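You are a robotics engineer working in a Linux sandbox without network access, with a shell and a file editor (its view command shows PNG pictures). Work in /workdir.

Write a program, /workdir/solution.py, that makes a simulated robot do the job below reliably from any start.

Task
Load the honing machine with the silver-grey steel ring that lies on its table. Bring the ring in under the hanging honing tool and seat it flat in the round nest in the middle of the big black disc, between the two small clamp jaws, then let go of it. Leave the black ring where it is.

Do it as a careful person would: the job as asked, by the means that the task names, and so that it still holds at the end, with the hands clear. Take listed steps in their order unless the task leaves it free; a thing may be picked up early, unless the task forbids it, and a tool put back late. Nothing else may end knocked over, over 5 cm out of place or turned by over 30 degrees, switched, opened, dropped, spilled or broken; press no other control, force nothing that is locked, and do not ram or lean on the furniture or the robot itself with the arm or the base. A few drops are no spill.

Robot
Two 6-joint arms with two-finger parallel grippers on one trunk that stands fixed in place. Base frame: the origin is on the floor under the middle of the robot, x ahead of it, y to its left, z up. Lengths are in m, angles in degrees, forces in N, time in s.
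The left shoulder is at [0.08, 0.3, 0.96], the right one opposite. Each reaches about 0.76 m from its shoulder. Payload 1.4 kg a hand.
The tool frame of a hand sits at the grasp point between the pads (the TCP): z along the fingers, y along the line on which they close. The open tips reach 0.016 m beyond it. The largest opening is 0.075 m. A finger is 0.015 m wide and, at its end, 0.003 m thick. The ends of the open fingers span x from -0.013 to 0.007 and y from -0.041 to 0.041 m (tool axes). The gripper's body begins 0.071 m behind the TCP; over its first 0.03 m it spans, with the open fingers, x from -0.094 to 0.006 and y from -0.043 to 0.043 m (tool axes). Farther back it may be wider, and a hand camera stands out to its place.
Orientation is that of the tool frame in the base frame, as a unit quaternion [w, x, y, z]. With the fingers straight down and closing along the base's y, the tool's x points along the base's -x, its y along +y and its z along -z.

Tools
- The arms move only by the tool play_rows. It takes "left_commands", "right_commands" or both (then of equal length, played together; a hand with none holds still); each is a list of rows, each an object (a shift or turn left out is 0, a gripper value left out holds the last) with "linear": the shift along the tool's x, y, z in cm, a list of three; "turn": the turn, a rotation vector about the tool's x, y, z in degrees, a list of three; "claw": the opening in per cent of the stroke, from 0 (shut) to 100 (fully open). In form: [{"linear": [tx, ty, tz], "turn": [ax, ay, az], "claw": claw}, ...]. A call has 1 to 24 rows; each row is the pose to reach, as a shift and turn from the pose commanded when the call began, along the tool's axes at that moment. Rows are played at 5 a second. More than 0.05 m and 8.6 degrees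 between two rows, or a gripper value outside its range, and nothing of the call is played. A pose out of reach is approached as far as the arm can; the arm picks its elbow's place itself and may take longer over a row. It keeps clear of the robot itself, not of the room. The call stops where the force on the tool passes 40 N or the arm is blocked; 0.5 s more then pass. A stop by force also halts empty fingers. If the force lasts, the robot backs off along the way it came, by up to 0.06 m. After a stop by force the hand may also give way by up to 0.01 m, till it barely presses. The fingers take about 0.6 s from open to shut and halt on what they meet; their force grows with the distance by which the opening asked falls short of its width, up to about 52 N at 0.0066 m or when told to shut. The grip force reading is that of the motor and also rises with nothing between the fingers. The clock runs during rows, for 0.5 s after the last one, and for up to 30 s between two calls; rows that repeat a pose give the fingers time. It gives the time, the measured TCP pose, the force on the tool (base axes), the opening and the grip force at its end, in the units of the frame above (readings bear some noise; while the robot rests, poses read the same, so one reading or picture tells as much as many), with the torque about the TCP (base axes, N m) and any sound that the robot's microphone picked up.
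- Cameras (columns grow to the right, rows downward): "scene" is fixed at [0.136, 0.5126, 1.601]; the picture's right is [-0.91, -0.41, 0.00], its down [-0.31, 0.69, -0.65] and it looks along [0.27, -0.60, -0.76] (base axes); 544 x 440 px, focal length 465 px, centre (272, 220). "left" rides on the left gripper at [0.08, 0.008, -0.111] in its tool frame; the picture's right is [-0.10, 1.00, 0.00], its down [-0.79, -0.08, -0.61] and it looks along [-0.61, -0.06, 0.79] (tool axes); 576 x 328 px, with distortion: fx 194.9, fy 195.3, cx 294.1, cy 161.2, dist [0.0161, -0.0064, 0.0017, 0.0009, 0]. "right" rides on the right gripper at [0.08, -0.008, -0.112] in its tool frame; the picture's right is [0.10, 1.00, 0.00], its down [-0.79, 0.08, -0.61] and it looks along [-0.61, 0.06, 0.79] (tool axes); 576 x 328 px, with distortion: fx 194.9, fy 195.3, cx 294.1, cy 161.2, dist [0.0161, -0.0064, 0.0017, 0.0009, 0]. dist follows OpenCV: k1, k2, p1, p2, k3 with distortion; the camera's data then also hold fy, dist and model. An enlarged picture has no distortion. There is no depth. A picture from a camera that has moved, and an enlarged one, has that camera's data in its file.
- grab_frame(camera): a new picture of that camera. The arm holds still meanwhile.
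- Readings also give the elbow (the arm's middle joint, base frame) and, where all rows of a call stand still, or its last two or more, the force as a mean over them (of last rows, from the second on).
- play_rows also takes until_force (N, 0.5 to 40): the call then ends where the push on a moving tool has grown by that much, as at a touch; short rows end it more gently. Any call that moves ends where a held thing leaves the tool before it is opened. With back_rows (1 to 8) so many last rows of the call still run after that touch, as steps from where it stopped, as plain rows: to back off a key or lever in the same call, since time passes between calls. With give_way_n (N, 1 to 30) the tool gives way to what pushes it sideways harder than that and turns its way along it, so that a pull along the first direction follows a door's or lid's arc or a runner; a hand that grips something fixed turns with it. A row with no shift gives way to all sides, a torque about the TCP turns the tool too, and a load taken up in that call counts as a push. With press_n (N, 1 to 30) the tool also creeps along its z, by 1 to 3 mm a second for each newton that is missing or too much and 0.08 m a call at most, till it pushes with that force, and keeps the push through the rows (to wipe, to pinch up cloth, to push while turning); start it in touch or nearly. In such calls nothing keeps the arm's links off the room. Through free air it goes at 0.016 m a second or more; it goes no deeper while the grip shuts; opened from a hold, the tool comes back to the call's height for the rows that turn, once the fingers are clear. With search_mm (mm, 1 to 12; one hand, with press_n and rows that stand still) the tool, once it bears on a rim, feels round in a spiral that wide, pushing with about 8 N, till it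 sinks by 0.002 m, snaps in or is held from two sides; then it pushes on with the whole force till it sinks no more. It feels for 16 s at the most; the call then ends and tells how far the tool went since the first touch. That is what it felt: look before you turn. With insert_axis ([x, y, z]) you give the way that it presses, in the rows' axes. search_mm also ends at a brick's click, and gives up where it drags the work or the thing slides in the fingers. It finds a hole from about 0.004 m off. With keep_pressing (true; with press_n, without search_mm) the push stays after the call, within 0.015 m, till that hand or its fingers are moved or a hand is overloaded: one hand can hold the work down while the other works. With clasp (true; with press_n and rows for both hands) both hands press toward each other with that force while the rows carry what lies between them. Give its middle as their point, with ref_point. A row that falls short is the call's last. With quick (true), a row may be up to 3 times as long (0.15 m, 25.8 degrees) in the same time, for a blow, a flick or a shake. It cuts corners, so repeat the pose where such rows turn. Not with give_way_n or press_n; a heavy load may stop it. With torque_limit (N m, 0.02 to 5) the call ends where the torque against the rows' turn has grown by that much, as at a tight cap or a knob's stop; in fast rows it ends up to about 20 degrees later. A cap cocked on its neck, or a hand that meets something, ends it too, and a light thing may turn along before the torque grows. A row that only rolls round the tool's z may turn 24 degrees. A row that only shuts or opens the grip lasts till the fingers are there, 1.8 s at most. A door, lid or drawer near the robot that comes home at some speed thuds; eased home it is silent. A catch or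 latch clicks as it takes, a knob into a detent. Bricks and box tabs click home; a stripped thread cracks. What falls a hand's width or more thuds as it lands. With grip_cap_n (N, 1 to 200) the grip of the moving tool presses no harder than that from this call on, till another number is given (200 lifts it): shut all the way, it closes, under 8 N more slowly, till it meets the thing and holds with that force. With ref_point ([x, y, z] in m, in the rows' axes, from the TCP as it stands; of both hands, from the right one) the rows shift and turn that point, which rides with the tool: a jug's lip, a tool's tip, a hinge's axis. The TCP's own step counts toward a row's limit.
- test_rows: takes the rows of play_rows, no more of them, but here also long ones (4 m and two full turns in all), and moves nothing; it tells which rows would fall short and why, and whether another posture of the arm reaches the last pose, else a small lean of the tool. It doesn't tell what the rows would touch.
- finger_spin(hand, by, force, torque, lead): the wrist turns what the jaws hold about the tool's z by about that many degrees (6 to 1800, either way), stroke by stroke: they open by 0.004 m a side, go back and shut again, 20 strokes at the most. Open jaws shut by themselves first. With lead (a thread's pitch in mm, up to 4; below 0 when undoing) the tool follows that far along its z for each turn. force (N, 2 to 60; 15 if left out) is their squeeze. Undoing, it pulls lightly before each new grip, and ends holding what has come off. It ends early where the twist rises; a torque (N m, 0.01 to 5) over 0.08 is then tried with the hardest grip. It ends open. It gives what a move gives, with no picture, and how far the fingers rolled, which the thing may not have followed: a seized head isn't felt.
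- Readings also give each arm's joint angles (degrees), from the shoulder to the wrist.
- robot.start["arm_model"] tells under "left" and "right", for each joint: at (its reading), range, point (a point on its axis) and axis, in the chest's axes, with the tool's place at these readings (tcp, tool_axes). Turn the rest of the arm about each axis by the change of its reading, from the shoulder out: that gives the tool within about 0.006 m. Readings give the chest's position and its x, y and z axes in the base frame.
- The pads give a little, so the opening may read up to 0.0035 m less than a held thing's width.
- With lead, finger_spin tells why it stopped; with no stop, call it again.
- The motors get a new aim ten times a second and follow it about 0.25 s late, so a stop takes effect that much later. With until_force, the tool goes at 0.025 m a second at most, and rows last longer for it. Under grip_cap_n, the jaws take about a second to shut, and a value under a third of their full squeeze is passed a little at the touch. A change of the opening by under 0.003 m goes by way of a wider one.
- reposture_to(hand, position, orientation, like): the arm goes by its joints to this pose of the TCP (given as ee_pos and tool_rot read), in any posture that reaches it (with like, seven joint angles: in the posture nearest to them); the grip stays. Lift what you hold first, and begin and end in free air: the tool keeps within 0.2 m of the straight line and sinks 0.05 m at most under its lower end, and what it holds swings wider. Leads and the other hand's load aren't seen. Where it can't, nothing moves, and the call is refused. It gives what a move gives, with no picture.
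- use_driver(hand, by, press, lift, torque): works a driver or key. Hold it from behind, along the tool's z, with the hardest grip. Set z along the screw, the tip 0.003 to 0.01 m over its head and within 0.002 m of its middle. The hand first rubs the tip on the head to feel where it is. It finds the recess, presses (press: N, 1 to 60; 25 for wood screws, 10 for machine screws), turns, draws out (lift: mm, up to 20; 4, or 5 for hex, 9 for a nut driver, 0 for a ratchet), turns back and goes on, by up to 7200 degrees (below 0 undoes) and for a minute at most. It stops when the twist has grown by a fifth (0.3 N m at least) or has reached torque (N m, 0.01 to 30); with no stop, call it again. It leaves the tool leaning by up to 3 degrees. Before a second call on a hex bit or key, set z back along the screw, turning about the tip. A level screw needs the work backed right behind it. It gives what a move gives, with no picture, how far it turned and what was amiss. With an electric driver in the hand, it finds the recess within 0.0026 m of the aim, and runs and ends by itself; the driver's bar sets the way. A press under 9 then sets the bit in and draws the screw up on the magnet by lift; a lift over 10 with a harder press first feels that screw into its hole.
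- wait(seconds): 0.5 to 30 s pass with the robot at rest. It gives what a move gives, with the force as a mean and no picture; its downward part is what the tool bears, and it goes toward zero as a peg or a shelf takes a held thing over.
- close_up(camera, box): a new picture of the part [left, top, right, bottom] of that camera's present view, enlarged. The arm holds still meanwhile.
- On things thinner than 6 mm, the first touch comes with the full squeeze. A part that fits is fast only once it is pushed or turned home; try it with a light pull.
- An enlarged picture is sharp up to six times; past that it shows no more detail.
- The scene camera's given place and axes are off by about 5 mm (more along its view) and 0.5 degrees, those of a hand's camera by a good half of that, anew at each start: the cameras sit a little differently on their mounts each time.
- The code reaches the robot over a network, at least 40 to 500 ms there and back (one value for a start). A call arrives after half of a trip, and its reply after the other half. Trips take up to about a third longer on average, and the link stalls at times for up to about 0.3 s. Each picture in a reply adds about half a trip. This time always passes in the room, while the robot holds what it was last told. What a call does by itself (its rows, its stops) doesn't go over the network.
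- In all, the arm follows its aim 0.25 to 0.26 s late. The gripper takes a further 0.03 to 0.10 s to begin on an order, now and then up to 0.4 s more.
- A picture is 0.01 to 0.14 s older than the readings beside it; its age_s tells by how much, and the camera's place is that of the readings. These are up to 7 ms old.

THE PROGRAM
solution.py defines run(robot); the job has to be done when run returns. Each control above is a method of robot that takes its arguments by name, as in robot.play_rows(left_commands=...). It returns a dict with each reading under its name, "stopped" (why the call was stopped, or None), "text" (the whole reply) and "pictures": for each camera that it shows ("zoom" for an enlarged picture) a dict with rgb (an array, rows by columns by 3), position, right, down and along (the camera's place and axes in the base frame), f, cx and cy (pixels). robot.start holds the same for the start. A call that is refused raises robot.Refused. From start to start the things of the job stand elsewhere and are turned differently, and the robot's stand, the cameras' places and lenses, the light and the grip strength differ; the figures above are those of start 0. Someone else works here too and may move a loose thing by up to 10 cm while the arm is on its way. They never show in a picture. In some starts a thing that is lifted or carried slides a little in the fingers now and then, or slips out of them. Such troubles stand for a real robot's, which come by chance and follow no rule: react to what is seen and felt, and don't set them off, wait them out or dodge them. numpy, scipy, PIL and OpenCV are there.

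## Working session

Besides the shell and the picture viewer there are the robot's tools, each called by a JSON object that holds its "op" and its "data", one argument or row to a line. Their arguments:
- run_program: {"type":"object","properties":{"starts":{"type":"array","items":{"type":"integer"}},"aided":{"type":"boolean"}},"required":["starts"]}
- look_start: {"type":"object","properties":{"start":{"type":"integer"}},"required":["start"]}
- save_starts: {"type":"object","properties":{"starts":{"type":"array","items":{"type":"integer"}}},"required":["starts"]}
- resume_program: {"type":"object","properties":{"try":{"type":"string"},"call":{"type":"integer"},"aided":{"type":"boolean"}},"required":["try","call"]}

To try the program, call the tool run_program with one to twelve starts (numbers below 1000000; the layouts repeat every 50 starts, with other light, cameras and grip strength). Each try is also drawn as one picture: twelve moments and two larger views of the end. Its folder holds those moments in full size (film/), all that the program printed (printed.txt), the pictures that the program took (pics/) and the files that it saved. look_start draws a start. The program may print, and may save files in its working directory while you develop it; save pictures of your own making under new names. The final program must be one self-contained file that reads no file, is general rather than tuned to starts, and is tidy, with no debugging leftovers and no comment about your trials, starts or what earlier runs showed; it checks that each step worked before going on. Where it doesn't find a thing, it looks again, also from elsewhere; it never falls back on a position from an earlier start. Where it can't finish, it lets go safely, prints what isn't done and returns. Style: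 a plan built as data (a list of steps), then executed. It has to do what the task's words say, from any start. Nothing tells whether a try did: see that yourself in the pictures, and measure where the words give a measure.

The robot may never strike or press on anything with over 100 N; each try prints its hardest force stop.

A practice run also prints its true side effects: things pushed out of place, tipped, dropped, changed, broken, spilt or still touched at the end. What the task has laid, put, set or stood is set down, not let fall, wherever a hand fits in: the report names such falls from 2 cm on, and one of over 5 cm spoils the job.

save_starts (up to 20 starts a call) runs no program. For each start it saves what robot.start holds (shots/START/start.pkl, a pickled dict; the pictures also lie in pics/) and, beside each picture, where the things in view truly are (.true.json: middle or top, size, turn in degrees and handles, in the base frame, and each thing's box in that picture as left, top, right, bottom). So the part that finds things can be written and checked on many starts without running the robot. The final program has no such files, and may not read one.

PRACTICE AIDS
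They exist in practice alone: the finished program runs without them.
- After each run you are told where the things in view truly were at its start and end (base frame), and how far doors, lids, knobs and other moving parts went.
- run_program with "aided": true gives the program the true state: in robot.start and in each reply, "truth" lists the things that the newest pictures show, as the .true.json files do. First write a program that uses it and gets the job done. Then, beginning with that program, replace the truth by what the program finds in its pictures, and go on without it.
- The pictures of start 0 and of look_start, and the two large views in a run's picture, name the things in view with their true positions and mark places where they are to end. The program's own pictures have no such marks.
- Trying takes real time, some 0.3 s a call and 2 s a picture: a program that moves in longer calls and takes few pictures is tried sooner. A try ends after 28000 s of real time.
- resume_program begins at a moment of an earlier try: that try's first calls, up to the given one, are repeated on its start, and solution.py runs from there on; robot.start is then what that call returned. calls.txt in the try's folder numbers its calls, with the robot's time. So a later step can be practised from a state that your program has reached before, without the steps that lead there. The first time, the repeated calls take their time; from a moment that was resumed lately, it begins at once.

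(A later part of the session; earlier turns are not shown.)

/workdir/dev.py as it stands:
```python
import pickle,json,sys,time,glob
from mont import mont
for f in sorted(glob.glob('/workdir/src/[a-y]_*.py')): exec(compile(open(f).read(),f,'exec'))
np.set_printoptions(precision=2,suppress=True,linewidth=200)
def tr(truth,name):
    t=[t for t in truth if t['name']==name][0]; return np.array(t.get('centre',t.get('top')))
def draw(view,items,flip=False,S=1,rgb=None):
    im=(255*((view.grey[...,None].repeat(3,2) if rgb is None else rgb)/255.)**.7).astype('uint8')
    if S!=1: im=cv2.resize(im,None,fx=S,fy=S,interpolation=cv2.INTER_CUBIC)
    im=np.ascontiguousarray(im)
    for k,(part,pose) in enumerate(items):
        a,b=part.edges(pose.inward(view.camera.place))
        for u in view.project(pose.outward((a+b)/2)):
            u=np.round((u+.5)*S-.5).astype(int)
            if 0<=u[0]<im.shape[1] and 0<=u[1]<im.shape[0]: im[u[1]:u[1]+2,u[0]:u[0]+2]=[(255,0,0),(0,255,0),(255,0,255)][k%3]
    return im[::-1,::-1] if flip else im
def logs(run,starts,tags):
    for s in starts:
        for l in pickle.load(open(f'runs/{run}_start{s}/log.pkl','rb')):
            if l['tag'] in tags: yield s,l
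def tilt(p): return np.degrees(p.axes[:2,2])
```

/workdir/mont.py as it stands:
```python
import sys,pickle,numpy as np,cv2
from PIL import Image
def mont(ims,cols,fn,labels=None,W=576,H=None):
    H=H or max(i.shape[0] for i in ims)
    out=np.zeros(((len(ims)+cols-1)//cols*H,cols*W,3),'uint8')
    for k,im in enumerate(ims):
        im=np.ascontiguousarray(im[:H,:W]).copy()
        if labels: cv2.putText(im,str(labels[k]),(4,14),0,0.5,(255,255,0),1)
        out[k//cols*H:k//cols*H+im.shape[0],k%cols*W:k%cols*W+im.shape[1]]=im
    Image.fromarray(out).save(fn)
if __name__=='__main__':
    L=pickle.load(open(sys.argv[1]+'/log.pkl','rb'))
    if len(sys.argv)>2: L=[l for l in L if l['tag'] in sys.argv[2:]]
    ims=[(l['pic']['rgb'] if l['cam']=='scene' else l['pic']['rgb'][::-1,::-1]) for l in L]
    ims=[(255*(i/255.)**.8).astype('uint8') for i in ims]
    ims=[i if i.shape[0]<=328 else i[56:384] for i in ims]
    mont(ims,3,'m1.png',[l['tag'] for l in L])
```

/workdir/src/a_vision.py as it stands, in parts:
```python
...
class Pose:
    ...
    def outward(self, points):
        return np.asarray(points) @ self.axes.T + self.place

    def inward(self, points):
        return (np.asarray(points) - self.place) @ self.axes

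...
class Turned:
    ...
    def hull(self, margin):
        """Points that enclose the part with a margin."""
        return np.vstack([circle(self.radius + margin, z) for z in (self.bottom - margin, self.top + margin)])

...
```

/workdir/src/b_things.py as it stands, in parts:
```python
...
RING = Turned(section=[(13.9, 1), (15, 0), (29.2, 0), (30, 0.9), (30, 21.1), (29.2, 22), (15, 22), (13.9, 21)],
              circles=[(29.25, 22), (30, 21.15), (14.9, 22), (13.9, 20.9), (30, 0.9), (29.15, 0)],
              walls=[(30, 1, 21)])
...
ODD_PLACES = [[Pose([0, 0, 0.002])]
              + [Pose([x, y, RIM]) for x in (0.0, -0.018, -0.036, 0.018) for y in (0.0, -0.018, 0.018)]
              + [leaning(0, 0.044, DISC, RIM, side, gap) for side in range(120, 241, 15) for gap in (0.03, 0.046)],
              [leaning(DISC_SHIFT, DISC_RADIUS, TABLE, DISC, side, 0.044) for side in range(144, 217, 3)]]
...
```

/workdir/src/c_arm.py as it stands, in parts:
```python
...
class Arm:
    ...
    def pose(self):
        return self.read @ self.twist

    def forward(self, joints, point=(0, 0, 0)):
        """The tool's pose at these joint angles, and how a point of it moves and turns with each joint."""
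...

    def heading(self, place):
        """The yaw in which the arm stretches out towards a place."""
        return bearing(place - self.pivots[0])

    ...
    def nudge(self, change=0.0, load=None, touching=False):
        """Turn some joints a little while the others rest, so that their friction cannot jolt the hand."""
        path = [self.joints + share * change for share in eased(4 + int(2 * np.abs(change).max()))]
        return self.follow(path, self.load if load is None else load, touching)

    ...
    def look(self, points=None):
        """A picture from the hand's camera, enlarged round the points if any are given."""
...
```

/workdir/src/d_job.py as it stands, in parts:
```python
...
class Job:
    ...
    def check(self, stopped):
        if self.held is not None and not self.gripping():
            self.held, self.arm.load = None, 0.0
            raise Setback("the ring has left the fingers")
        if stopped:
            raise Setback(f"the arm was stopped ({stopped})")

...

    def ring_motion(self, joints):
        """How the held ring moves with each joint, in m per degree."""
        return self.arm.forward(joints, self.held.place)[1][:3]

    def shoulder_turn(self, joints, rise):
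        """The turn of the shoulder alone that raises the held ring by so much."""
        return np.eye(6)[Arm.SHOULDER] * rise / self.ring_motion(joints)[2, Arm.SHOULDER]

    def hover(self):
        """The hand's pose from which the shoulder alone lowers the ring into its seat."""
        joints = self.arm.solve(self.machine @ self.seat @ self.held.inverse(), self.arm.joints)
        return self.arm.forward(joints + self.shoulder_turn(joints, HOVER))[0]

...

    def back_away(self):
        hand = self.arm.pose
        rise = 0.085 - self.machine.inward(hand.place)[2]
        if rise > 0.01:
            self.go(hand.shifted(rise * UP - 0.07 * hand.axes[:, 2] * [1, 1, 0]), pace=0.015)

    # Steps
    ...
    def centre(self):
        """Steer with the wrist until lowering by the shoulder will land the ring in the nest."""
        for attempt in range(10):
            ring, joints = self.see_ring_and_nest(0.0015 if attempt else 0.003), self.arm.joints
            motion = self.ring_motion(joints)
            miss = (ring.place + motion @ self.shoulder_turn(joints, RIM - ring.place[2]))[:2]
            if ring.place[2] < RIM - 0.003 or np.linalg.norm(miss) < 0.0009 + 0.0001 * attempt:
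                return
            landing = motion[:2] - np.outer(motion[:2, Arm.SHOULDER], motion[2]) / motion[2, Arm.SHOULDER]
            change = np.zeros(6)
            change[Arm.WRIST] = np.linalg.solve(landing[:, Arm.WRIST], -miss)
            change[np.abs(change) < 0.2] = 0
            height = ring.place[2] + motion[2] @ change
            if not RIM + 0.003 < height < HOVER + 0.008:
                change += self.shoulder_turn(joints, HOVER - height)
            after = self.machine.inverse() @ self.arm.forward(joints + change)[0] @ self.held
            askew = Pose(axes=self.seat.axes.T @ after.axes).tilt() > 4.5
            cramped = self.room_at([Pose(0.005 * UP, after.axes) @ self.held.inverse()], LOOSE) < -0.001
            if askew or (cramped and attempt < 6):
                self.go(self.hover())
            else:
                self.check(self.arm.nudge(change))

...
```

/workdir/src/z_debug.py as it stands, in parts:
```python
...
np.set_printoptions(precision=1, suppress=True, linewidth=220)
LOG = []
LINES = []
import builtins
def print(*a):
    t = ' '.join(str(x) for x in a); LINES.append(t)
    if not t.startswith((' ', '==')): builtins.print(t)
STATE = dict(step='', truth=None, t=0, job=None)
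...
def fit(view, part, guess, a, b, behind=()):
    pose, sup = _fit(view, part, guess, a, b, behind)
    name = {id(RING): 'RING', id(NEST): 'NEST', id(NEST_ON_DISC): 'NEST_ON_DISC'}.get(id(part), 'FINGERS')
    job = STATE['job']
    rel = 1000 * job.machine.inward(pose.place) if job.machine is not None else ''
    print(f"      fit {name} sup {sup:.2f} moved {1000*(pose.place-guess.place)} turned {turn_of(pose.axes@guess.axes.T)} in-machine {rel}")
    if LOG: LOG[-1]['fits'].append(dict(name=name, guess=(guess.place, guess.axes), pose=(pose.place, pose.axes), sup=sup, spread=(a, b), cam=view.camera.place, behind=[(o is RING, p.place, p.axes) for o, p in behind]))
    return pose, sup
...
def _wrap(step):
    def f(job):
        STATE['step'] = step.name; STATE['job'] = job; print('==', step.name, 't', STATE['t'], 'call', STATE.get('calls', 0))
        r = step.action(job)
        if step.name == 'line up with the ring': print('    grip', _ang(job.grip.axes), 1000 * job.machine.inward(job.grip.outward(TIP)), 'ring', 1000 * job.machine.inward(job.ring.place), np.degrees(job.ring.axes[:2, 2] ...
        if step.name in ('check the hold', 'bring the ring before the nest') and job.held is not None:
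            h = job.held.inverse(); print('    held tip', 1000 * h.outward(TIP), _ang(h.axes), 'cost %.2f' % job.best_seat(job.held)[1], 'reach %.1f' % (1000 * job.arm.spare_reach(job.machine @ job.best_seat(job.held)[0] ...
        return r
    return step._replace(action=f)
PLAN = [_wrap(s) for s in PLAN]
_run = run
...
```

View /workdir/m1.png

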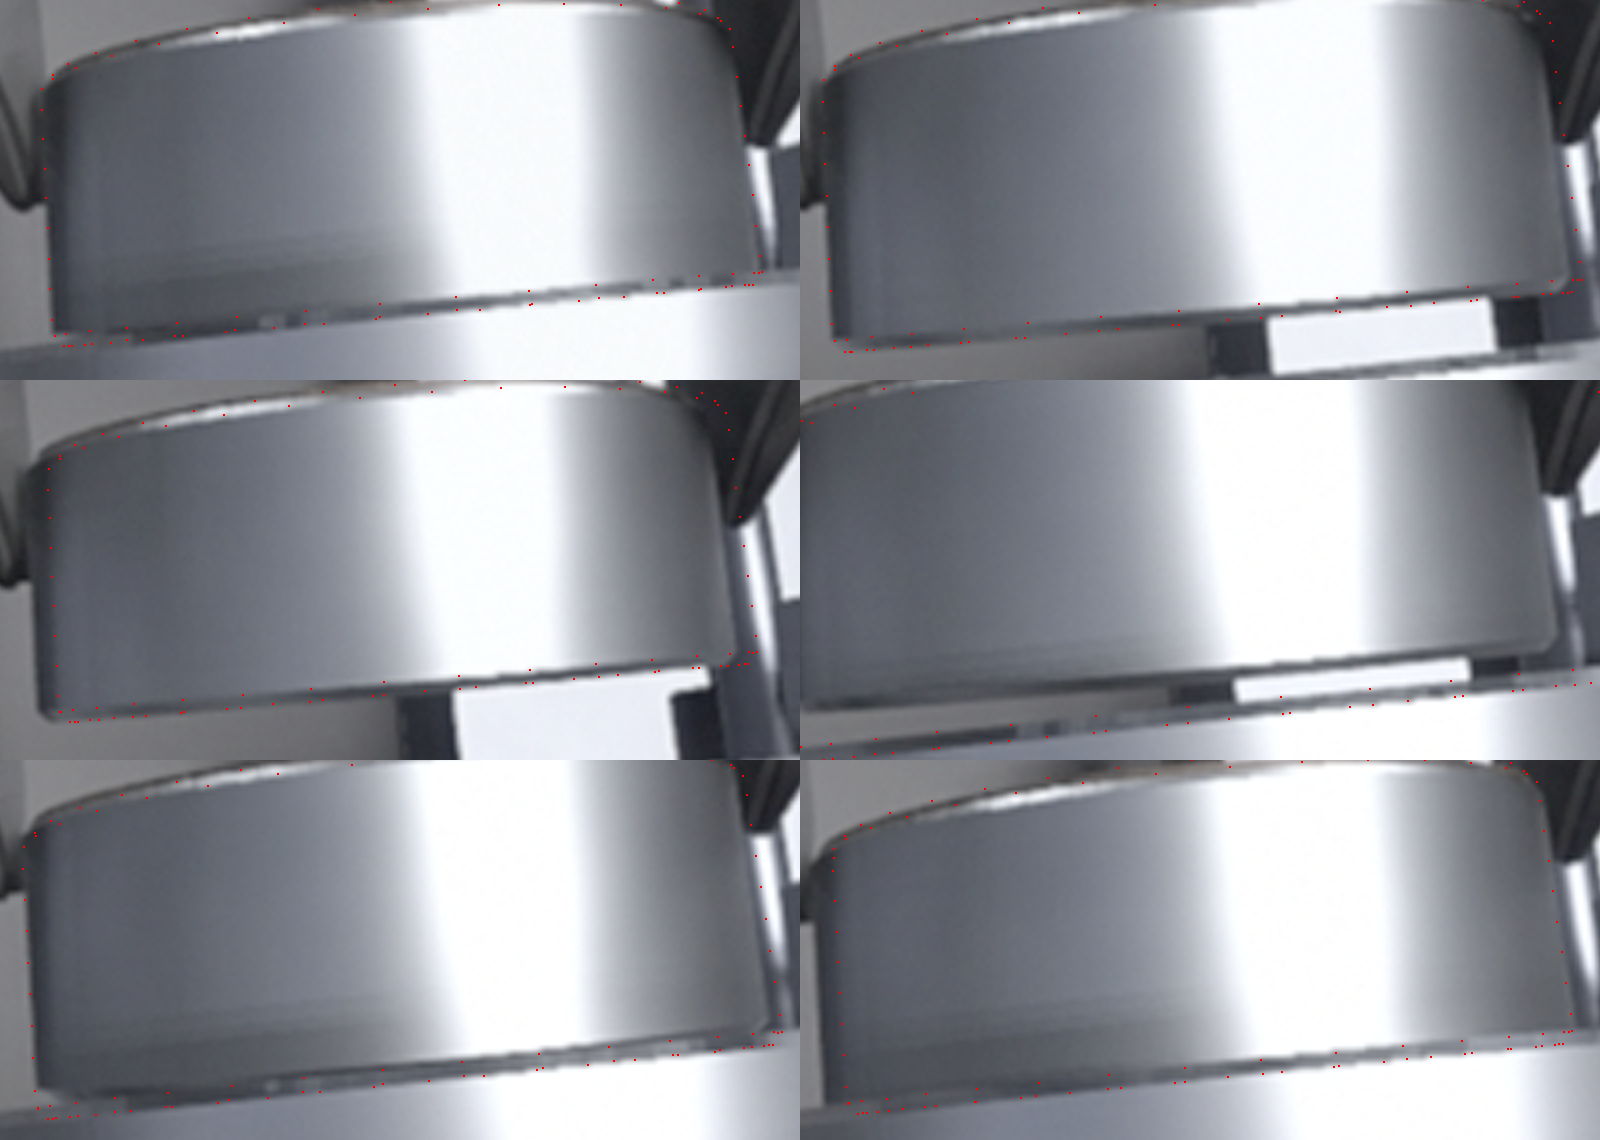

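```bash
cd /workdir && cat > t12.py <<'E'
from dev import *
from collections import defaultdict
D=defaultdict(list)
for d in sorted(glob.glob('runs/01[2-8]_start*')):
    try: L=pickle.load(open(d+'/log.pkl','rb'))
    except Exception as e: continue
    for l in L:
        by=defaultdict(list)
        for f in l['fits']: by[f['name']].append(f['sup'])
        zoom='dist' not in l['pic'] or l['pic'].get('dist') is None
        for n,v in by.items(): D[(l['tag'][:16],n,'zoom' if zoom and l['cam']!='scene' else 'full')].append((max(v),d[5:]))
for k,v in D.items():
    v.sort(); s=np.array([a for a,b in v])
    print(k,len(v),np.percentile(s,[5,25,50,90]),[(round(a,2),b.replace('start','')) for a,b in v[:6]])
E
python3 t12.py
```

```text
('find the nest', 'NEST', 'full') 30 [0.6  0.62 0.64 0.68] [(0.59, '012_9'), (0.6, '012_15'), (0.6, '018_15'), (0.6, '018_20'), (0.6, '012_12'), (0.61, '012_13')]
('choose the arm', 'FINGERS', 'zoom') 30 [0.67 0.77 0.8  0.87] [(0.67, '012_13'), (0.67, '016_13'), (0.67, '018_13'), (0.68, '018_63'), (0.73, '016_16'), (0.74, '016_18')]
('look over the ta', 'NEST_ON_DISC', 'full') 44 [0.61 0.63 0.65 0.68] [(0.54, '016_11'), (0.61, '018_20'), (0.61, '016_11'), (0.62, '018_22'), (0.62, '016_16'), (0.62, '012_8')]
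('look over the ta', 'RING', 'full') 44 [0.66 0.69 0.7  0.74] [(0.65, '016_13'), (0.65, '012_9'), (0.66, '012_13'), (0.66, '018_13'), (0.67, '016_13'), (0.68, '012_12')]
('look over the ta', 'RING', 'zoom') 54 [0.3  0.55 0.59 0.63] [(0.28, '018_20'), (0.3, '018_11'), (0.3, '016_11'), (0.31, '018_22'), (0.36, '016_18'), (0.51, '018_22')]
('line up with the', 'RING', 'zoom') 88 [0.53 0.57 0.6  0.66] [(0.45, '012_11'), (0.47, '012_11'), (0.48, '012_15'), (0.52, '012_8'), (0.53, '012_13'), (0.53, '018_15')]
('check the hold', 'RING', 'zoom') 44 [0.53 0.59 0.62 0.66] [(0.28, '012_13'), (0.5, '018_20'), (0.52, '018_20'), (0.56, '018_22'), (0.57, '016_11'), (0.57, '016_13')]
('bring the ring b', 'RING', 'zoom') 40 [0.54 0.59 0.61 0.66] [(0.15, '012_13'), (0.52, '012_6'), (0.54, '018_20'), (0.54, '018_20'), (0.56, '018_20'), (0.57, '012_13')]
('bring the ring b', 'NEST', 'zoom') 39 [0.5  0.64 0.66 0.7 ] [(0.44, '012_6'), (0.46, '012_13'), (0.51, '012_6'), (0.61, '018_20'), (0.61, '018_20'), (0.61, '018_20')]
('centre the ring ', 'RING', 'zoom') 80 [0.53 0.58 0.62 0.66] [(0.48, '018_20'), (0.5, '018_20'), (0.5, '018_20'), (0.53, '018_20'), (0.53, '016_18'), (0.53, '018_20')]
('centre the ring ', 'NEST', 'zoom') 78 [0.31 0.63 0.66 0.71] [(0.28, '012_13'), (0.28, '012_13'), (0.29, '012_6'), (0.29, '012_6'), (0.31, '012_6'), (0.31, '018_13')]
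('lower the ring i', 'RING', 'zoom') 35 [0.58 0.62 0.65 0.7 ] [(0.58, '016_16'), (0.58, '018_22'), (0.58, '012_11'), (0.59, '018_20'), (0.61, '012_9'), (0.61, '012_9')]
('lower the ring i', 'NEST', 'zoom') 35 [0.62 0.66 0.68 0.73] [(0.61, '018_20'), (0.62, '012_11'), (0.62, '016_11'), (0.64, '018_22'), (0.64, '012_11'), (0.64, '018_11')]
('check the seat', 'NEST', 'zoom') 27 [0.68 0.71 0.74 0.77] [(0.68, '016_13'), (0.68, '018_56'), (0.68, '018_22'), (0.69, '018_20'), (0.69, '018_13'), (0.7, '018_63')]
('check the seat', 'RING', 'zoom') 27 [0.63 0.68 0.73 0.76] [(0.62, '018_20'), (0.63, '018_22'), (0.64, '016_18'), (0.64, '018_56'), (0.66, '012_11'), (0.66, '016_16')]
```

```bash
cd /workdir && for s in 20 22 11; do echo "--- $s"; sed -n '/== look over/,/== line up/p' runs/018_start$s/debug.txt | sed 's/  */ /g' | cut -c1-170 | awk 'NR<=22'; done; echo --- 13;  sed -n '/== centre/,/== let go/p' runs/018_start13/debug.txt | sed 's/  */ /g' | cut -c1-230; python3 mont.py runs/018_start22 "look over the table"
```

```text
--- 20
== look over the table t 4.0 call 3
 #4 t7.7 miss [ 0.3 0.4 -3.1] hand [-279.6 30.2 96.9] [-6.1 37.5 -0. ] ask [ 9. -9. 9. -9. 9. 9.] got [ 9. -9. 9. -9. 9. 9.] lag [ 0.3 0.4 -0.5 -0.6 0.6 0.1] elb 94.6 w 7
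 fit NEST_ON_DISC sup 0.60 moved [ 10.1 -6.2 -12.1] turned [-0.3 1.4 1.9] in-machine [10.1 -6.2 -7.1]
 fit NEST_ON_DISC sup 0.61 moved [10.2 -6.2 2.8] turned [-0.3 1.4 1.9] in-machine [10.2 -6.2 -7.2]
 fit NEST_ON_DISC sup 0.60 moved [10.2 -6.2 17.9] turned [-0.3 1.4 1.9] in-machine [10.2 -6.2 -7.1]
 fit NEST_ON_DISC sup 0.60 moved [ 10.1 -6.2 -27.1] turned [-0.3 1.4 1.9] in-machine [10.1 -6.2 -7.1]
 fit RING sup 0.70 moved [ 7.8 3. -4. ] turned [-1.6 1.1 0. ] in-machine [-160.2 165. -34. ]
 fit RING sup 0.63 moved [3.7 0.2 0.9] turned [1.1 1. 0. ] in-machine [-210.3 -73.8 -29.1]
 fit RING sup 0.28 moved [ 2.7 -0.9 -0. ] turned [-3.5 2.9 0. ] in-machine [-223.3 213.1 -30. ]
 fit RING sup 0.33 moved [-2. -0.8 -3.8] turned [ 2.5 -2.1 0. ] in-machine [-92. 123.2 -21.8]
 fit RING sup 0.41 moved [ 0.1 -6. -0. ] turned [ 4.2 -2.4 0. ] in-machine [-91.9 -86. -18. ]
 fit RING sup 0.39 moved [-4.5 -4.8 2.8] turned [ 0.3 -2.6 0. ] in-machine [-90.5 -32.8 -15.2]
 brightness 23 white 150 at [-160.2 165. -34. ]
 brightness 86 white 150 at [-210.3 -73.8 -29.1]
 brightness 23 white 150 at [-160.2 165. -34. ]
 brightness 86 white 150 at [-210.3 -73.8 -29.1]
 fit RING sup 0.55 moved [ 3.4 -2.2 -1.4] turned [-1.3 -2.5 -0. ] in-machine [-206.8 -76. -30.5]
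 brightness 96 white 153 at [-206.8 -76. -30.5]
 fit RING sup 0.52 moved [-1.2 3.8 4.8] turned [ 0.4 14. 0. ] in-machine [-1.2 3.8 6.8]
 fit RING sup 0.51 moved [-3.5 1.5 -2.7] turned [ 0.4 13.9 0. ] in-machine [-3.5 1.5 7.3]
 fit RING sup 0.48 moved [-3.8 3.6 -2.8] turned [ 0.3 13.9 0. ] in-machine [ -3.8 -14.4 7.2]
 fit RING sup 0.51 moved [ 1. -1.2 -3.7] turned [ 0.5 13.9 0. ] in-machine [ 1. 16.8 6.3]
--- 22
== look over the table t 5.0 call 3
 #4 t9.0 miss [-1.2 -0.2 -5.3] hand [-281.1 30.6 94.7] [-6. 37.5 0.5] ask [ 9. -9. 9. -9. 9. 9.] got [ 9. -9. 9. -9. 9. 9.] lag [ 0.1 0.4 0.1 -0.6 0.2 0.2] elb 98.6 w 75.
 fit NEST_ON_DISC sup 0.62 moved [ 14.8 -4.4 -17. ] turned [-2.6 3. 3.5] in-machine [ 14.8 -4.4 -12. ]
 fit NEST_ON_DISC sup 0.62 moved [14.8 -4.4 -2. ] turned [-2.6 3. 3.5] in-machine [ 14.8 -4.4 -12. ]
 fit NEST_ON_DISC sup 0.62 moved [14.8 -4.3 13. ] turned [-2.6 3. 3.5] in-machine [ 14.8 -4.3 -12. ]
 fit NEST_ON_DISC sup 0.62 moved [ 14.8 -4.3 -31.9] turned [-2.6 2.9 3.5] in-machine [ 14.8 -4.3 -11.9]
 fit RING sup 0.70 moved [ 7.2 1.5 -3.5] turned [-1.3 1.8 0. ] in-machine [-164.8 157.5 -33.5]
 fit RING sup 0.61 moved [ 2.2 -0.2 1.5] turned [0.8 0.5 0. ] in-machine [-219.8 -78.2 -28.5]
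 fit RING sup 0.25 moved [-0.6 0.6 0.1] turned [-0.6 0.2 0. ] in-machine [-232.6 206.6 -29.9]
 fit RING sup 0.35 moved [-0.2 0.3 2.6] turned [-0.3 -1.4 0. ] in-machine [-98.2 -75.7 -15.4]
 fit RING sup 0.35 moved [ 0.5 0.9 -2.5] turned [ 2.1 -1.2 0. ] in-machine [-93.5 120.9 -20.5]
 fit RING sup 0.36 moved [ 1.1 5.4 -0.9] turned [ 1.4 -0.5 0. ] in-machine [-150.9 -48.6 -18.9]
 brightness 22 white 138 at [-164.8 157.5 -33.5]
 brightness 73 white 138 at [-219.8 -78.2 -28.5]
 brightness 22 white 138 at [-164.8 157.5 -33.5]
 brightness 73 white 138 at [-219.8 -78.2 -28.5]
 fit RING sup 0.55 moved [ 4.8 -3.3 -1.7] turned [-1.2 -2.4 -0. ] in-machine [-215. -81.5 -30.2]
 brightness 78 white 122 at [-215. -81.5 -30.2]
 fit RING sup 0.36 moved [-0. 0.7 -0.9] turned [7.1 7.8 0. ] in-machine [-0. 0.7 1.1]
 fit RING sup 0.33 moved [-3.1 5.3 -7.3] turned [1. 5.9 0. ] in-machine [-3.1 5.3 2.7]
 fit RING sup 0.46 moved [-1.7 2.6 -4.3] turned [-0.3 12.8 0. ] in-machine [ -1.7 -15.4 5.7]
 fit RING sup 0.51 moved [-5. 3.6 -3.7] turned [ 0. 12.8 0. ] in-machine [-5. 21.6 6.3]
--- 11
== look over the table t 4.3 call 3
 #4 t8.0 miss [ 1.1 -0.7 -1.9] hand [-279.5 28.8 98.1] [-5.9 38. -0.3] ask [ 9. -3.5 6.3 -9. 9. 9. ] got [ 9. -3.3 6.4 -9. 9. 9. ] lag [ 0.2 0.7 -0.6 -0.2 0.3 0.1] elb 82
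 fit NEST_ON_DISC sup 0.66 moved [ -0.2 12.4 -27.9] turned [-2.7 3.7 4. ] in-machine [ -0.2 12.4 -22.9]
 fit RING sup 0.69 moved [ 6.8 2. -2.9] turned [-0.5 -0.2 0. ] in-machine [-165.2 164. -32.9]
 fit RING sup 0.63 moved [3.1 0.9 0.7] turned [0.5 0.8 0. ] in-machine [-218.9 -57.1 -29.3]
 fit RING sup 0.25 moved [-1.2 -2.1 -2.2] turned [-1.9 0.5 0. ] in-machine [-125.2 239.9 -32.2]
 fit RING sup 0.40 moved [ 0.6 -5.2 2.7] turned [1.8 1.2 0. ] in-machine [-87.4 -91.2 -15.3]
 fit RING sup 0.37 moved [ 0.8 -1.9 -0.1] turned [-1.3 0. 0. ] in-machine [-145.2 -61.9 -18.1]
 brightness 25 white 155 at [-165.2 164. -32.9]
 brightness 83 white 155 at [-218.9 -57.1 -29.3]
 brightness 25 white 155 at [-165.2 164. -32.9]
 brightness 83 white 155 at [-218.9 -57.1 -29.3]
 fit RING sup 0.55 moved [ 2.8 -1.1 -0.8] turned [-0.6 -2.4 -0. ] in-machine [-216.1 -58.2 -30. ]
 brightness 100 white 158 at [-216.1 -58.2 -30. ]
 fit RING sup 0.32 moved [-1.2 2.9 -4.5] turned [-0. 3. 0.] in-machine [-1.2 2.9 -2.5]
 fit RING sup 0.33 moved [-7. 4.3 -3.9] turned [0.9 6.7 0. ] in-machine [-7. 4.3 6.1]
 fit RING sup 0.47 moved [ 3.1 1. -3.2] turned [-0.1 13.9 0. ] in-machine [ 3.1 -17. 6.8]
 fit RING sup 0.55 moved [-5. 3.9 -1.1] turned [ 0.2 13.8 0. ] in-machine [-5. 21.9 8.9]
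 fit RING sup 0.50 moved [-3.9 -1.2 3. ] turned [ 0.1 13.8 0. ] in-machine [-21.9 -1.2 13. ]
 fit RING sup 0.46 moved [3.6 2.7 1.2] turned [-0.2 14.1 0. ] in-machine [-14.4 -15.3 11.2]
 fit RING sup 0.52 moved [ 4.2 -1.6 1.1] turned [ 0.2 13.9 0. ] in-machine [-13.8 16.4 11.1]
 fit RING sup 0.35 moved [-1. 6.2 -2.9] turned [1. 4.2 0. ] in-machine [-37. 6.2 7.1]
--- 13
== centre the ring over the nest t 30.9 call 18
 fit RING sup 0.62 moved [-0.5 0.2 -0.9] turned [ 1.1 0.8 -0. ] in-machine [-0.7 0.5 7.6]
 fit RING sup 0.63 moved [-0.7 0.3 -1.1] turned [ 1.2 1.1 -0. ] in-machine [-0.9 0.6 7.5]
 fit RING sup 0.62 moved [-0.7 0.3 5.9] turned [ 1.2 1.2 -0. ] in-machine [-0.9 0.6 7.5]
 fit NEST sup 0.30 moved [-1.1 1.6 -1.7] turned [ 1. -0.1 0. ] in-machine [-1.1 1.6 -1.7]
 fit NEST sup 0.31 moved [-0.7 6. -3. ] turned [1.2 1.8 0. ] in-machine [-0.7 6. -3. ]
 fit NEST sup 0.28 moved [ 4.5 5. -13.6] turned [0.6 0.2 0. ] in-machine [ 4.5 5. -1.6]
 fit NEST sup 0.31 moved [-1. 1.2 9.8] turned [1.1 0.6 0. ] in-machine [-1. 1.2 -2.2]
 fit RING sup 0.66 moved [ 1. -0.6 2.1] turned [-1.3 -3.4 -0. ] in-machine [ 2.7 -1.2 13.1]
 fit NEST sup 0.59 moved [ 3.6 -1.4 2.2] turned [-1.1 0. 0. ] in-machine [ 3.6 -1.4 2.2]
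 fit NEST sup 0.59 moved [ 3.6 -1.4 2.2] turned [-1.1 0. 0. ] in-machine [ 3.6 -1.4 2.2]
 fit NEST sup 0.59 moved [ 3.6 -1.4 -9.8] turned [-1.1 0. 0. ] in-machine [ 3.6 -1.4 2.2]
 fit NEST sup 0.60 moved [ 3.6 -1.4 14.2] turned [-1.1 0. 0. ] in-machine [ 3.6 -1.4 2.2]
 SEEN ring [-0.9 0. 10.9] tilt [-2.3 -0.2] tip [-2.4 0. 11.1] [-0. 64.2 0. ] TRUE ring [-2. 0. 10.] tilt 2
 #22 t35.2 miss [-2. -0.3 -1.8] hand [-14.8 5.8 39.9] [-22.3 67.5 -0. ] ask [-0.3 -1.7 2.7 -2.6 -0.9 0.8] got [-0.3 -2.9 5.4 -3.8 -0.9 0.8] lag [-0.1 -0.5 -2. 0.3 -0.3 0.2] elb 28.7 w 58.8 L1.0 TRUE ring [-1. 1. 16.] tilt 1
 fit RING sup 0.61 moved [-0.4 0.7 -1. ] turned [1.8 2.1 0. ] in-machine [-0.6 0.4 16.7]
 fit RING sup 0.61 moved [-0.4 0.7 -1. ] turned [1.8 2.1 0. ] in-machine [-0.6 0.4 16.7]
 fit RING sup 0.61 moved [-0.4 0.7 6. ] turned [1.8 2.2 0. ] in-machine [-0.6 0.4 16.7]
 fit NEST sup 0.69 moved [ 0.6 -0.2 0.2] turned [0.1 0. 0. ] in-machine [ 0.6 -0.2 0.2]
 SEEN ring [-1.3 0.5 16.5] tilt [-0.6 0.4] tip [-2.3 -0.3 12. ] [-0. 66.9 0. ] TRUE ring [-1. 1. 16.] tilt 1
 #24 t37.1 miss [-0.1 -1.9 -8.9] hand [-13.5 3.1 33.3] [-22.6 67.2 -0.1] ask [ 0. 1.3 -2.7 0.8 0.1 -0.1] got [ 0.1 3.3 -5.6 2.8 -0.2 -0.1] lag [ 0. -1.1 2.2 -1.3 0.3 -0. ] elb 23.1 w 58.8 L1.0 TRUE ring [-1. -1. 9.] tilt 1
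 fit RING sup 0.58 moved [-0.2 0.5 -2.5] turned [1.3 0.3 0. ] in-machine [ 0.2 -2. 7.6]
 fit RING sup 0.61 moved [-0.4 0.6 -2.7] turned [1.4 0.8 0. ] in-machine [-0. -1.9 7.4]
 fit RING sup 0.60 moved [-0.4 0.6 4.3] turned [1.4 0.7 0. ] in-machine [ 0. -1.9 7.4]
 fit NEST sup 0.69 moved [ 0.5 -1.2 -1.2] turned [0.2 0.2 0. ] in-machine [ 0.5 -1.2 -1.2]
 SEEN ring [-0.6 -0.8 8.6] tilt [ 0.8 -0. ] tip [-2. -0.5 14.6] [-0. 68.1 0. ] TRUE ring [-1. 0. 7.] tilt 1
== lower the ring into the nest t 37.1 call 25
 #26 t39.4 miss [ 0.2 -0.3 3.6] hand [-14.8 5.1 27.7] [-22.5 67.1 -0.1] ask [0. 0.8 0. 0. 0. 0. ] got [ 0. -0.7 2.7 -1.7 0.1 0. ] lag [ 0.1 1.1 -0.6 0.4 0.1 -0.1] elb 25.8 w 58.8 L1.0 TRUE ring [0. 0. 4.] tilt 1
 fit RING sup 0.61 moved [ 0.1 -0.5 2.7] turned [ 0.8 -0.3 -0. ] in-machine [-1.3 -0.5 4.5]
 fit RING sup 0.61 moved [ 0.3 -0.6 2.7] turned [ 0.7 -0.5 -0. ] in-machine [-1.1 -0.6 4.5]
 fit RING sup 0.00 moved [0. 0. 0.] turned [0. 0. 0.] in-machine [-1.4 -0. -5.2]
 fit NEST sup 0.66 moved [-1.1 -0.4 0.2] turned [-0. -0.1 0. ] in-machine [-1.1 -0.4 0.2]
 SEEN ring [-0.3 -0.3 4.3] tilt [ 1. -0.3] tip [-2.3 0.1 11.9] [-0. 68.1 0. ] TRUE ring [0. 0. 4.] tilt 1
 #28 t41.6 miss [-3.5 -1.1 -3.8] hand [-17.4 6.5 23.8] [-22.5 65.8 -0.1] ask [0. 0. 0. 0. 0. 0.] got [ 0.1 -0.7 1.3 0.6 0. -0.1] lag [-0. 0.3 -1.1 -0.8 0.1 0. ] elb 27.1 w 58.8 L0.0 TRUE ring [-2. 1. 1.] tilt 1
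== let go t 41.6 call 28
```

View /workdir/m1.png

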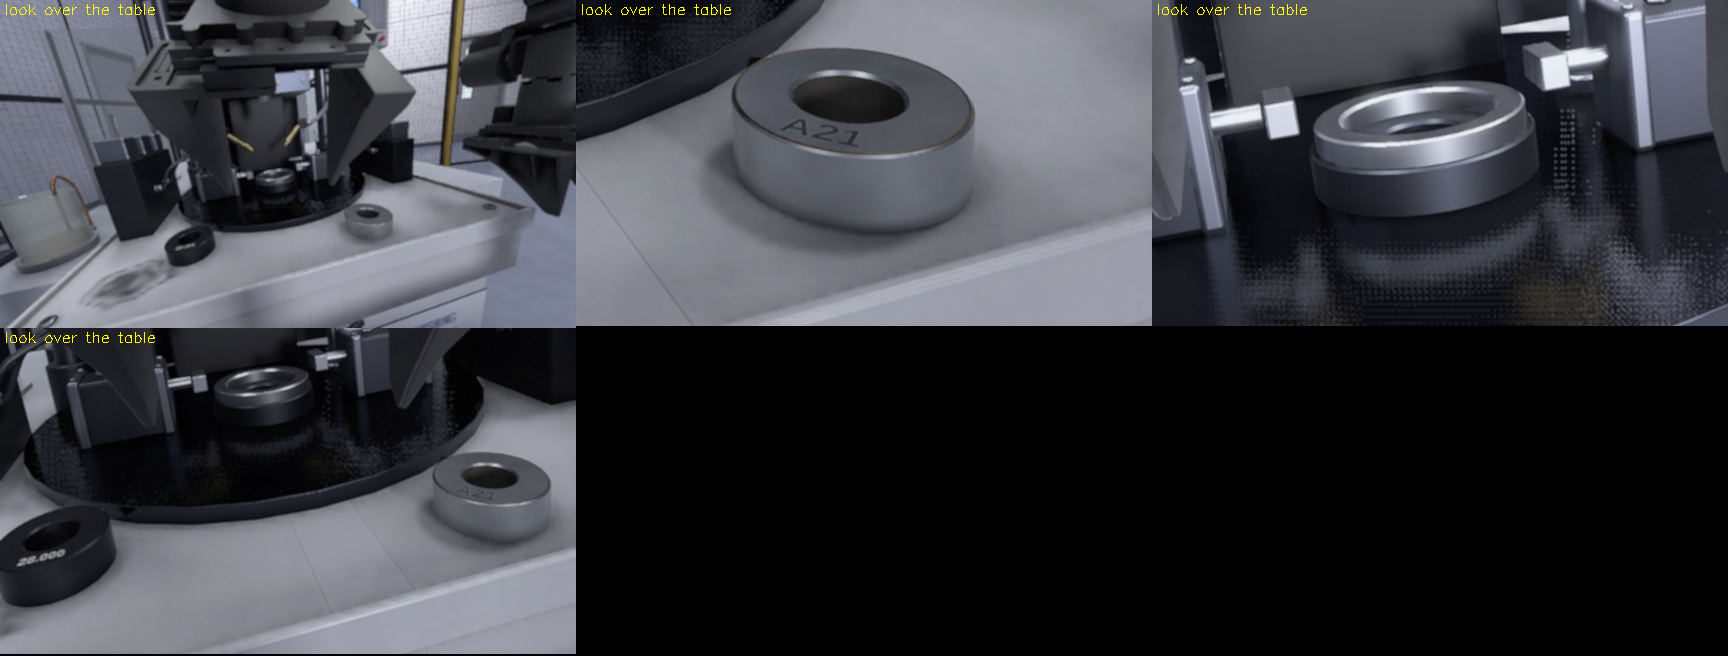

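```bash
cd /workdir && python3 - <<'E'
p='src/d_job.py'; s=open(p).read()
old=s[s.index("    def ring_motion(self, joints):"):s.index("    def hover(self):")]
s=s.replace(old,'')
s=s.replace("self.shoulder_turn(","self.arm.shoulder_turn(")
s=s.replace("            motion = self.ring_motion(joints)\n","            motion = self.arm.forward(joints, self.held.place)[1][:3]\n")
s=s.replace('''    def back_away(self):
        hand = self.arm.pose
''','''    def back_away(self):
        """Rise a little, so that the low camera clears what lies behind it, and then go back and up."""
        if self.machine.inward(self.arm.pose.place)[2] < 0.04:
            self.check(self.arm.nudge(self.arm.shoulder_turn(self.arm.joints, 0.02)))
        hand = self.arm.pose
''')
open(p,'w').write(s)
p='src/c_arm.py'; s=open(p).read()
s=s.replace('''    def heading(self, place):''','''    def shoulder_turn(self, joints, rise):
        """The turn of the shoulder alone that raises the hand by so much."""
        return np.eye(6)[self.SHOULDER] * rise / self.forward(joints)[1][2, self.SHOULDER]

    def heading(self, place):''')
open(p,'w').write(s)
p='src/z_debug.py'; s=open(p).read()
s=s.replace("cam=view.camera.place, behind","cam=view.camera.place, camera=(view.camera.place, view.camera.axes), behind")
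s=s.replace("        r = step.action(job)\n","""        r = step.action(job)
        if EXTRA and step.name == 'look over the table':
            for places in ODD_PLACES:
                STATE['step'] = 'odd'
                v = job.arm.look(np.vstack([(job.machine @ g).outward(RING.hull(0.013)) for g in places]))
                LOG[-1].update(camera=(v.camera.place, v.camera.axes), machine=(job.machine.place, job.machine.axes))
""")
s=s.replace("LOG = []\n","LOG = []\nEXTRA = True\n",1)
open(p,'w').write(s)
E
./build.sh
```

```text
(no output)
```

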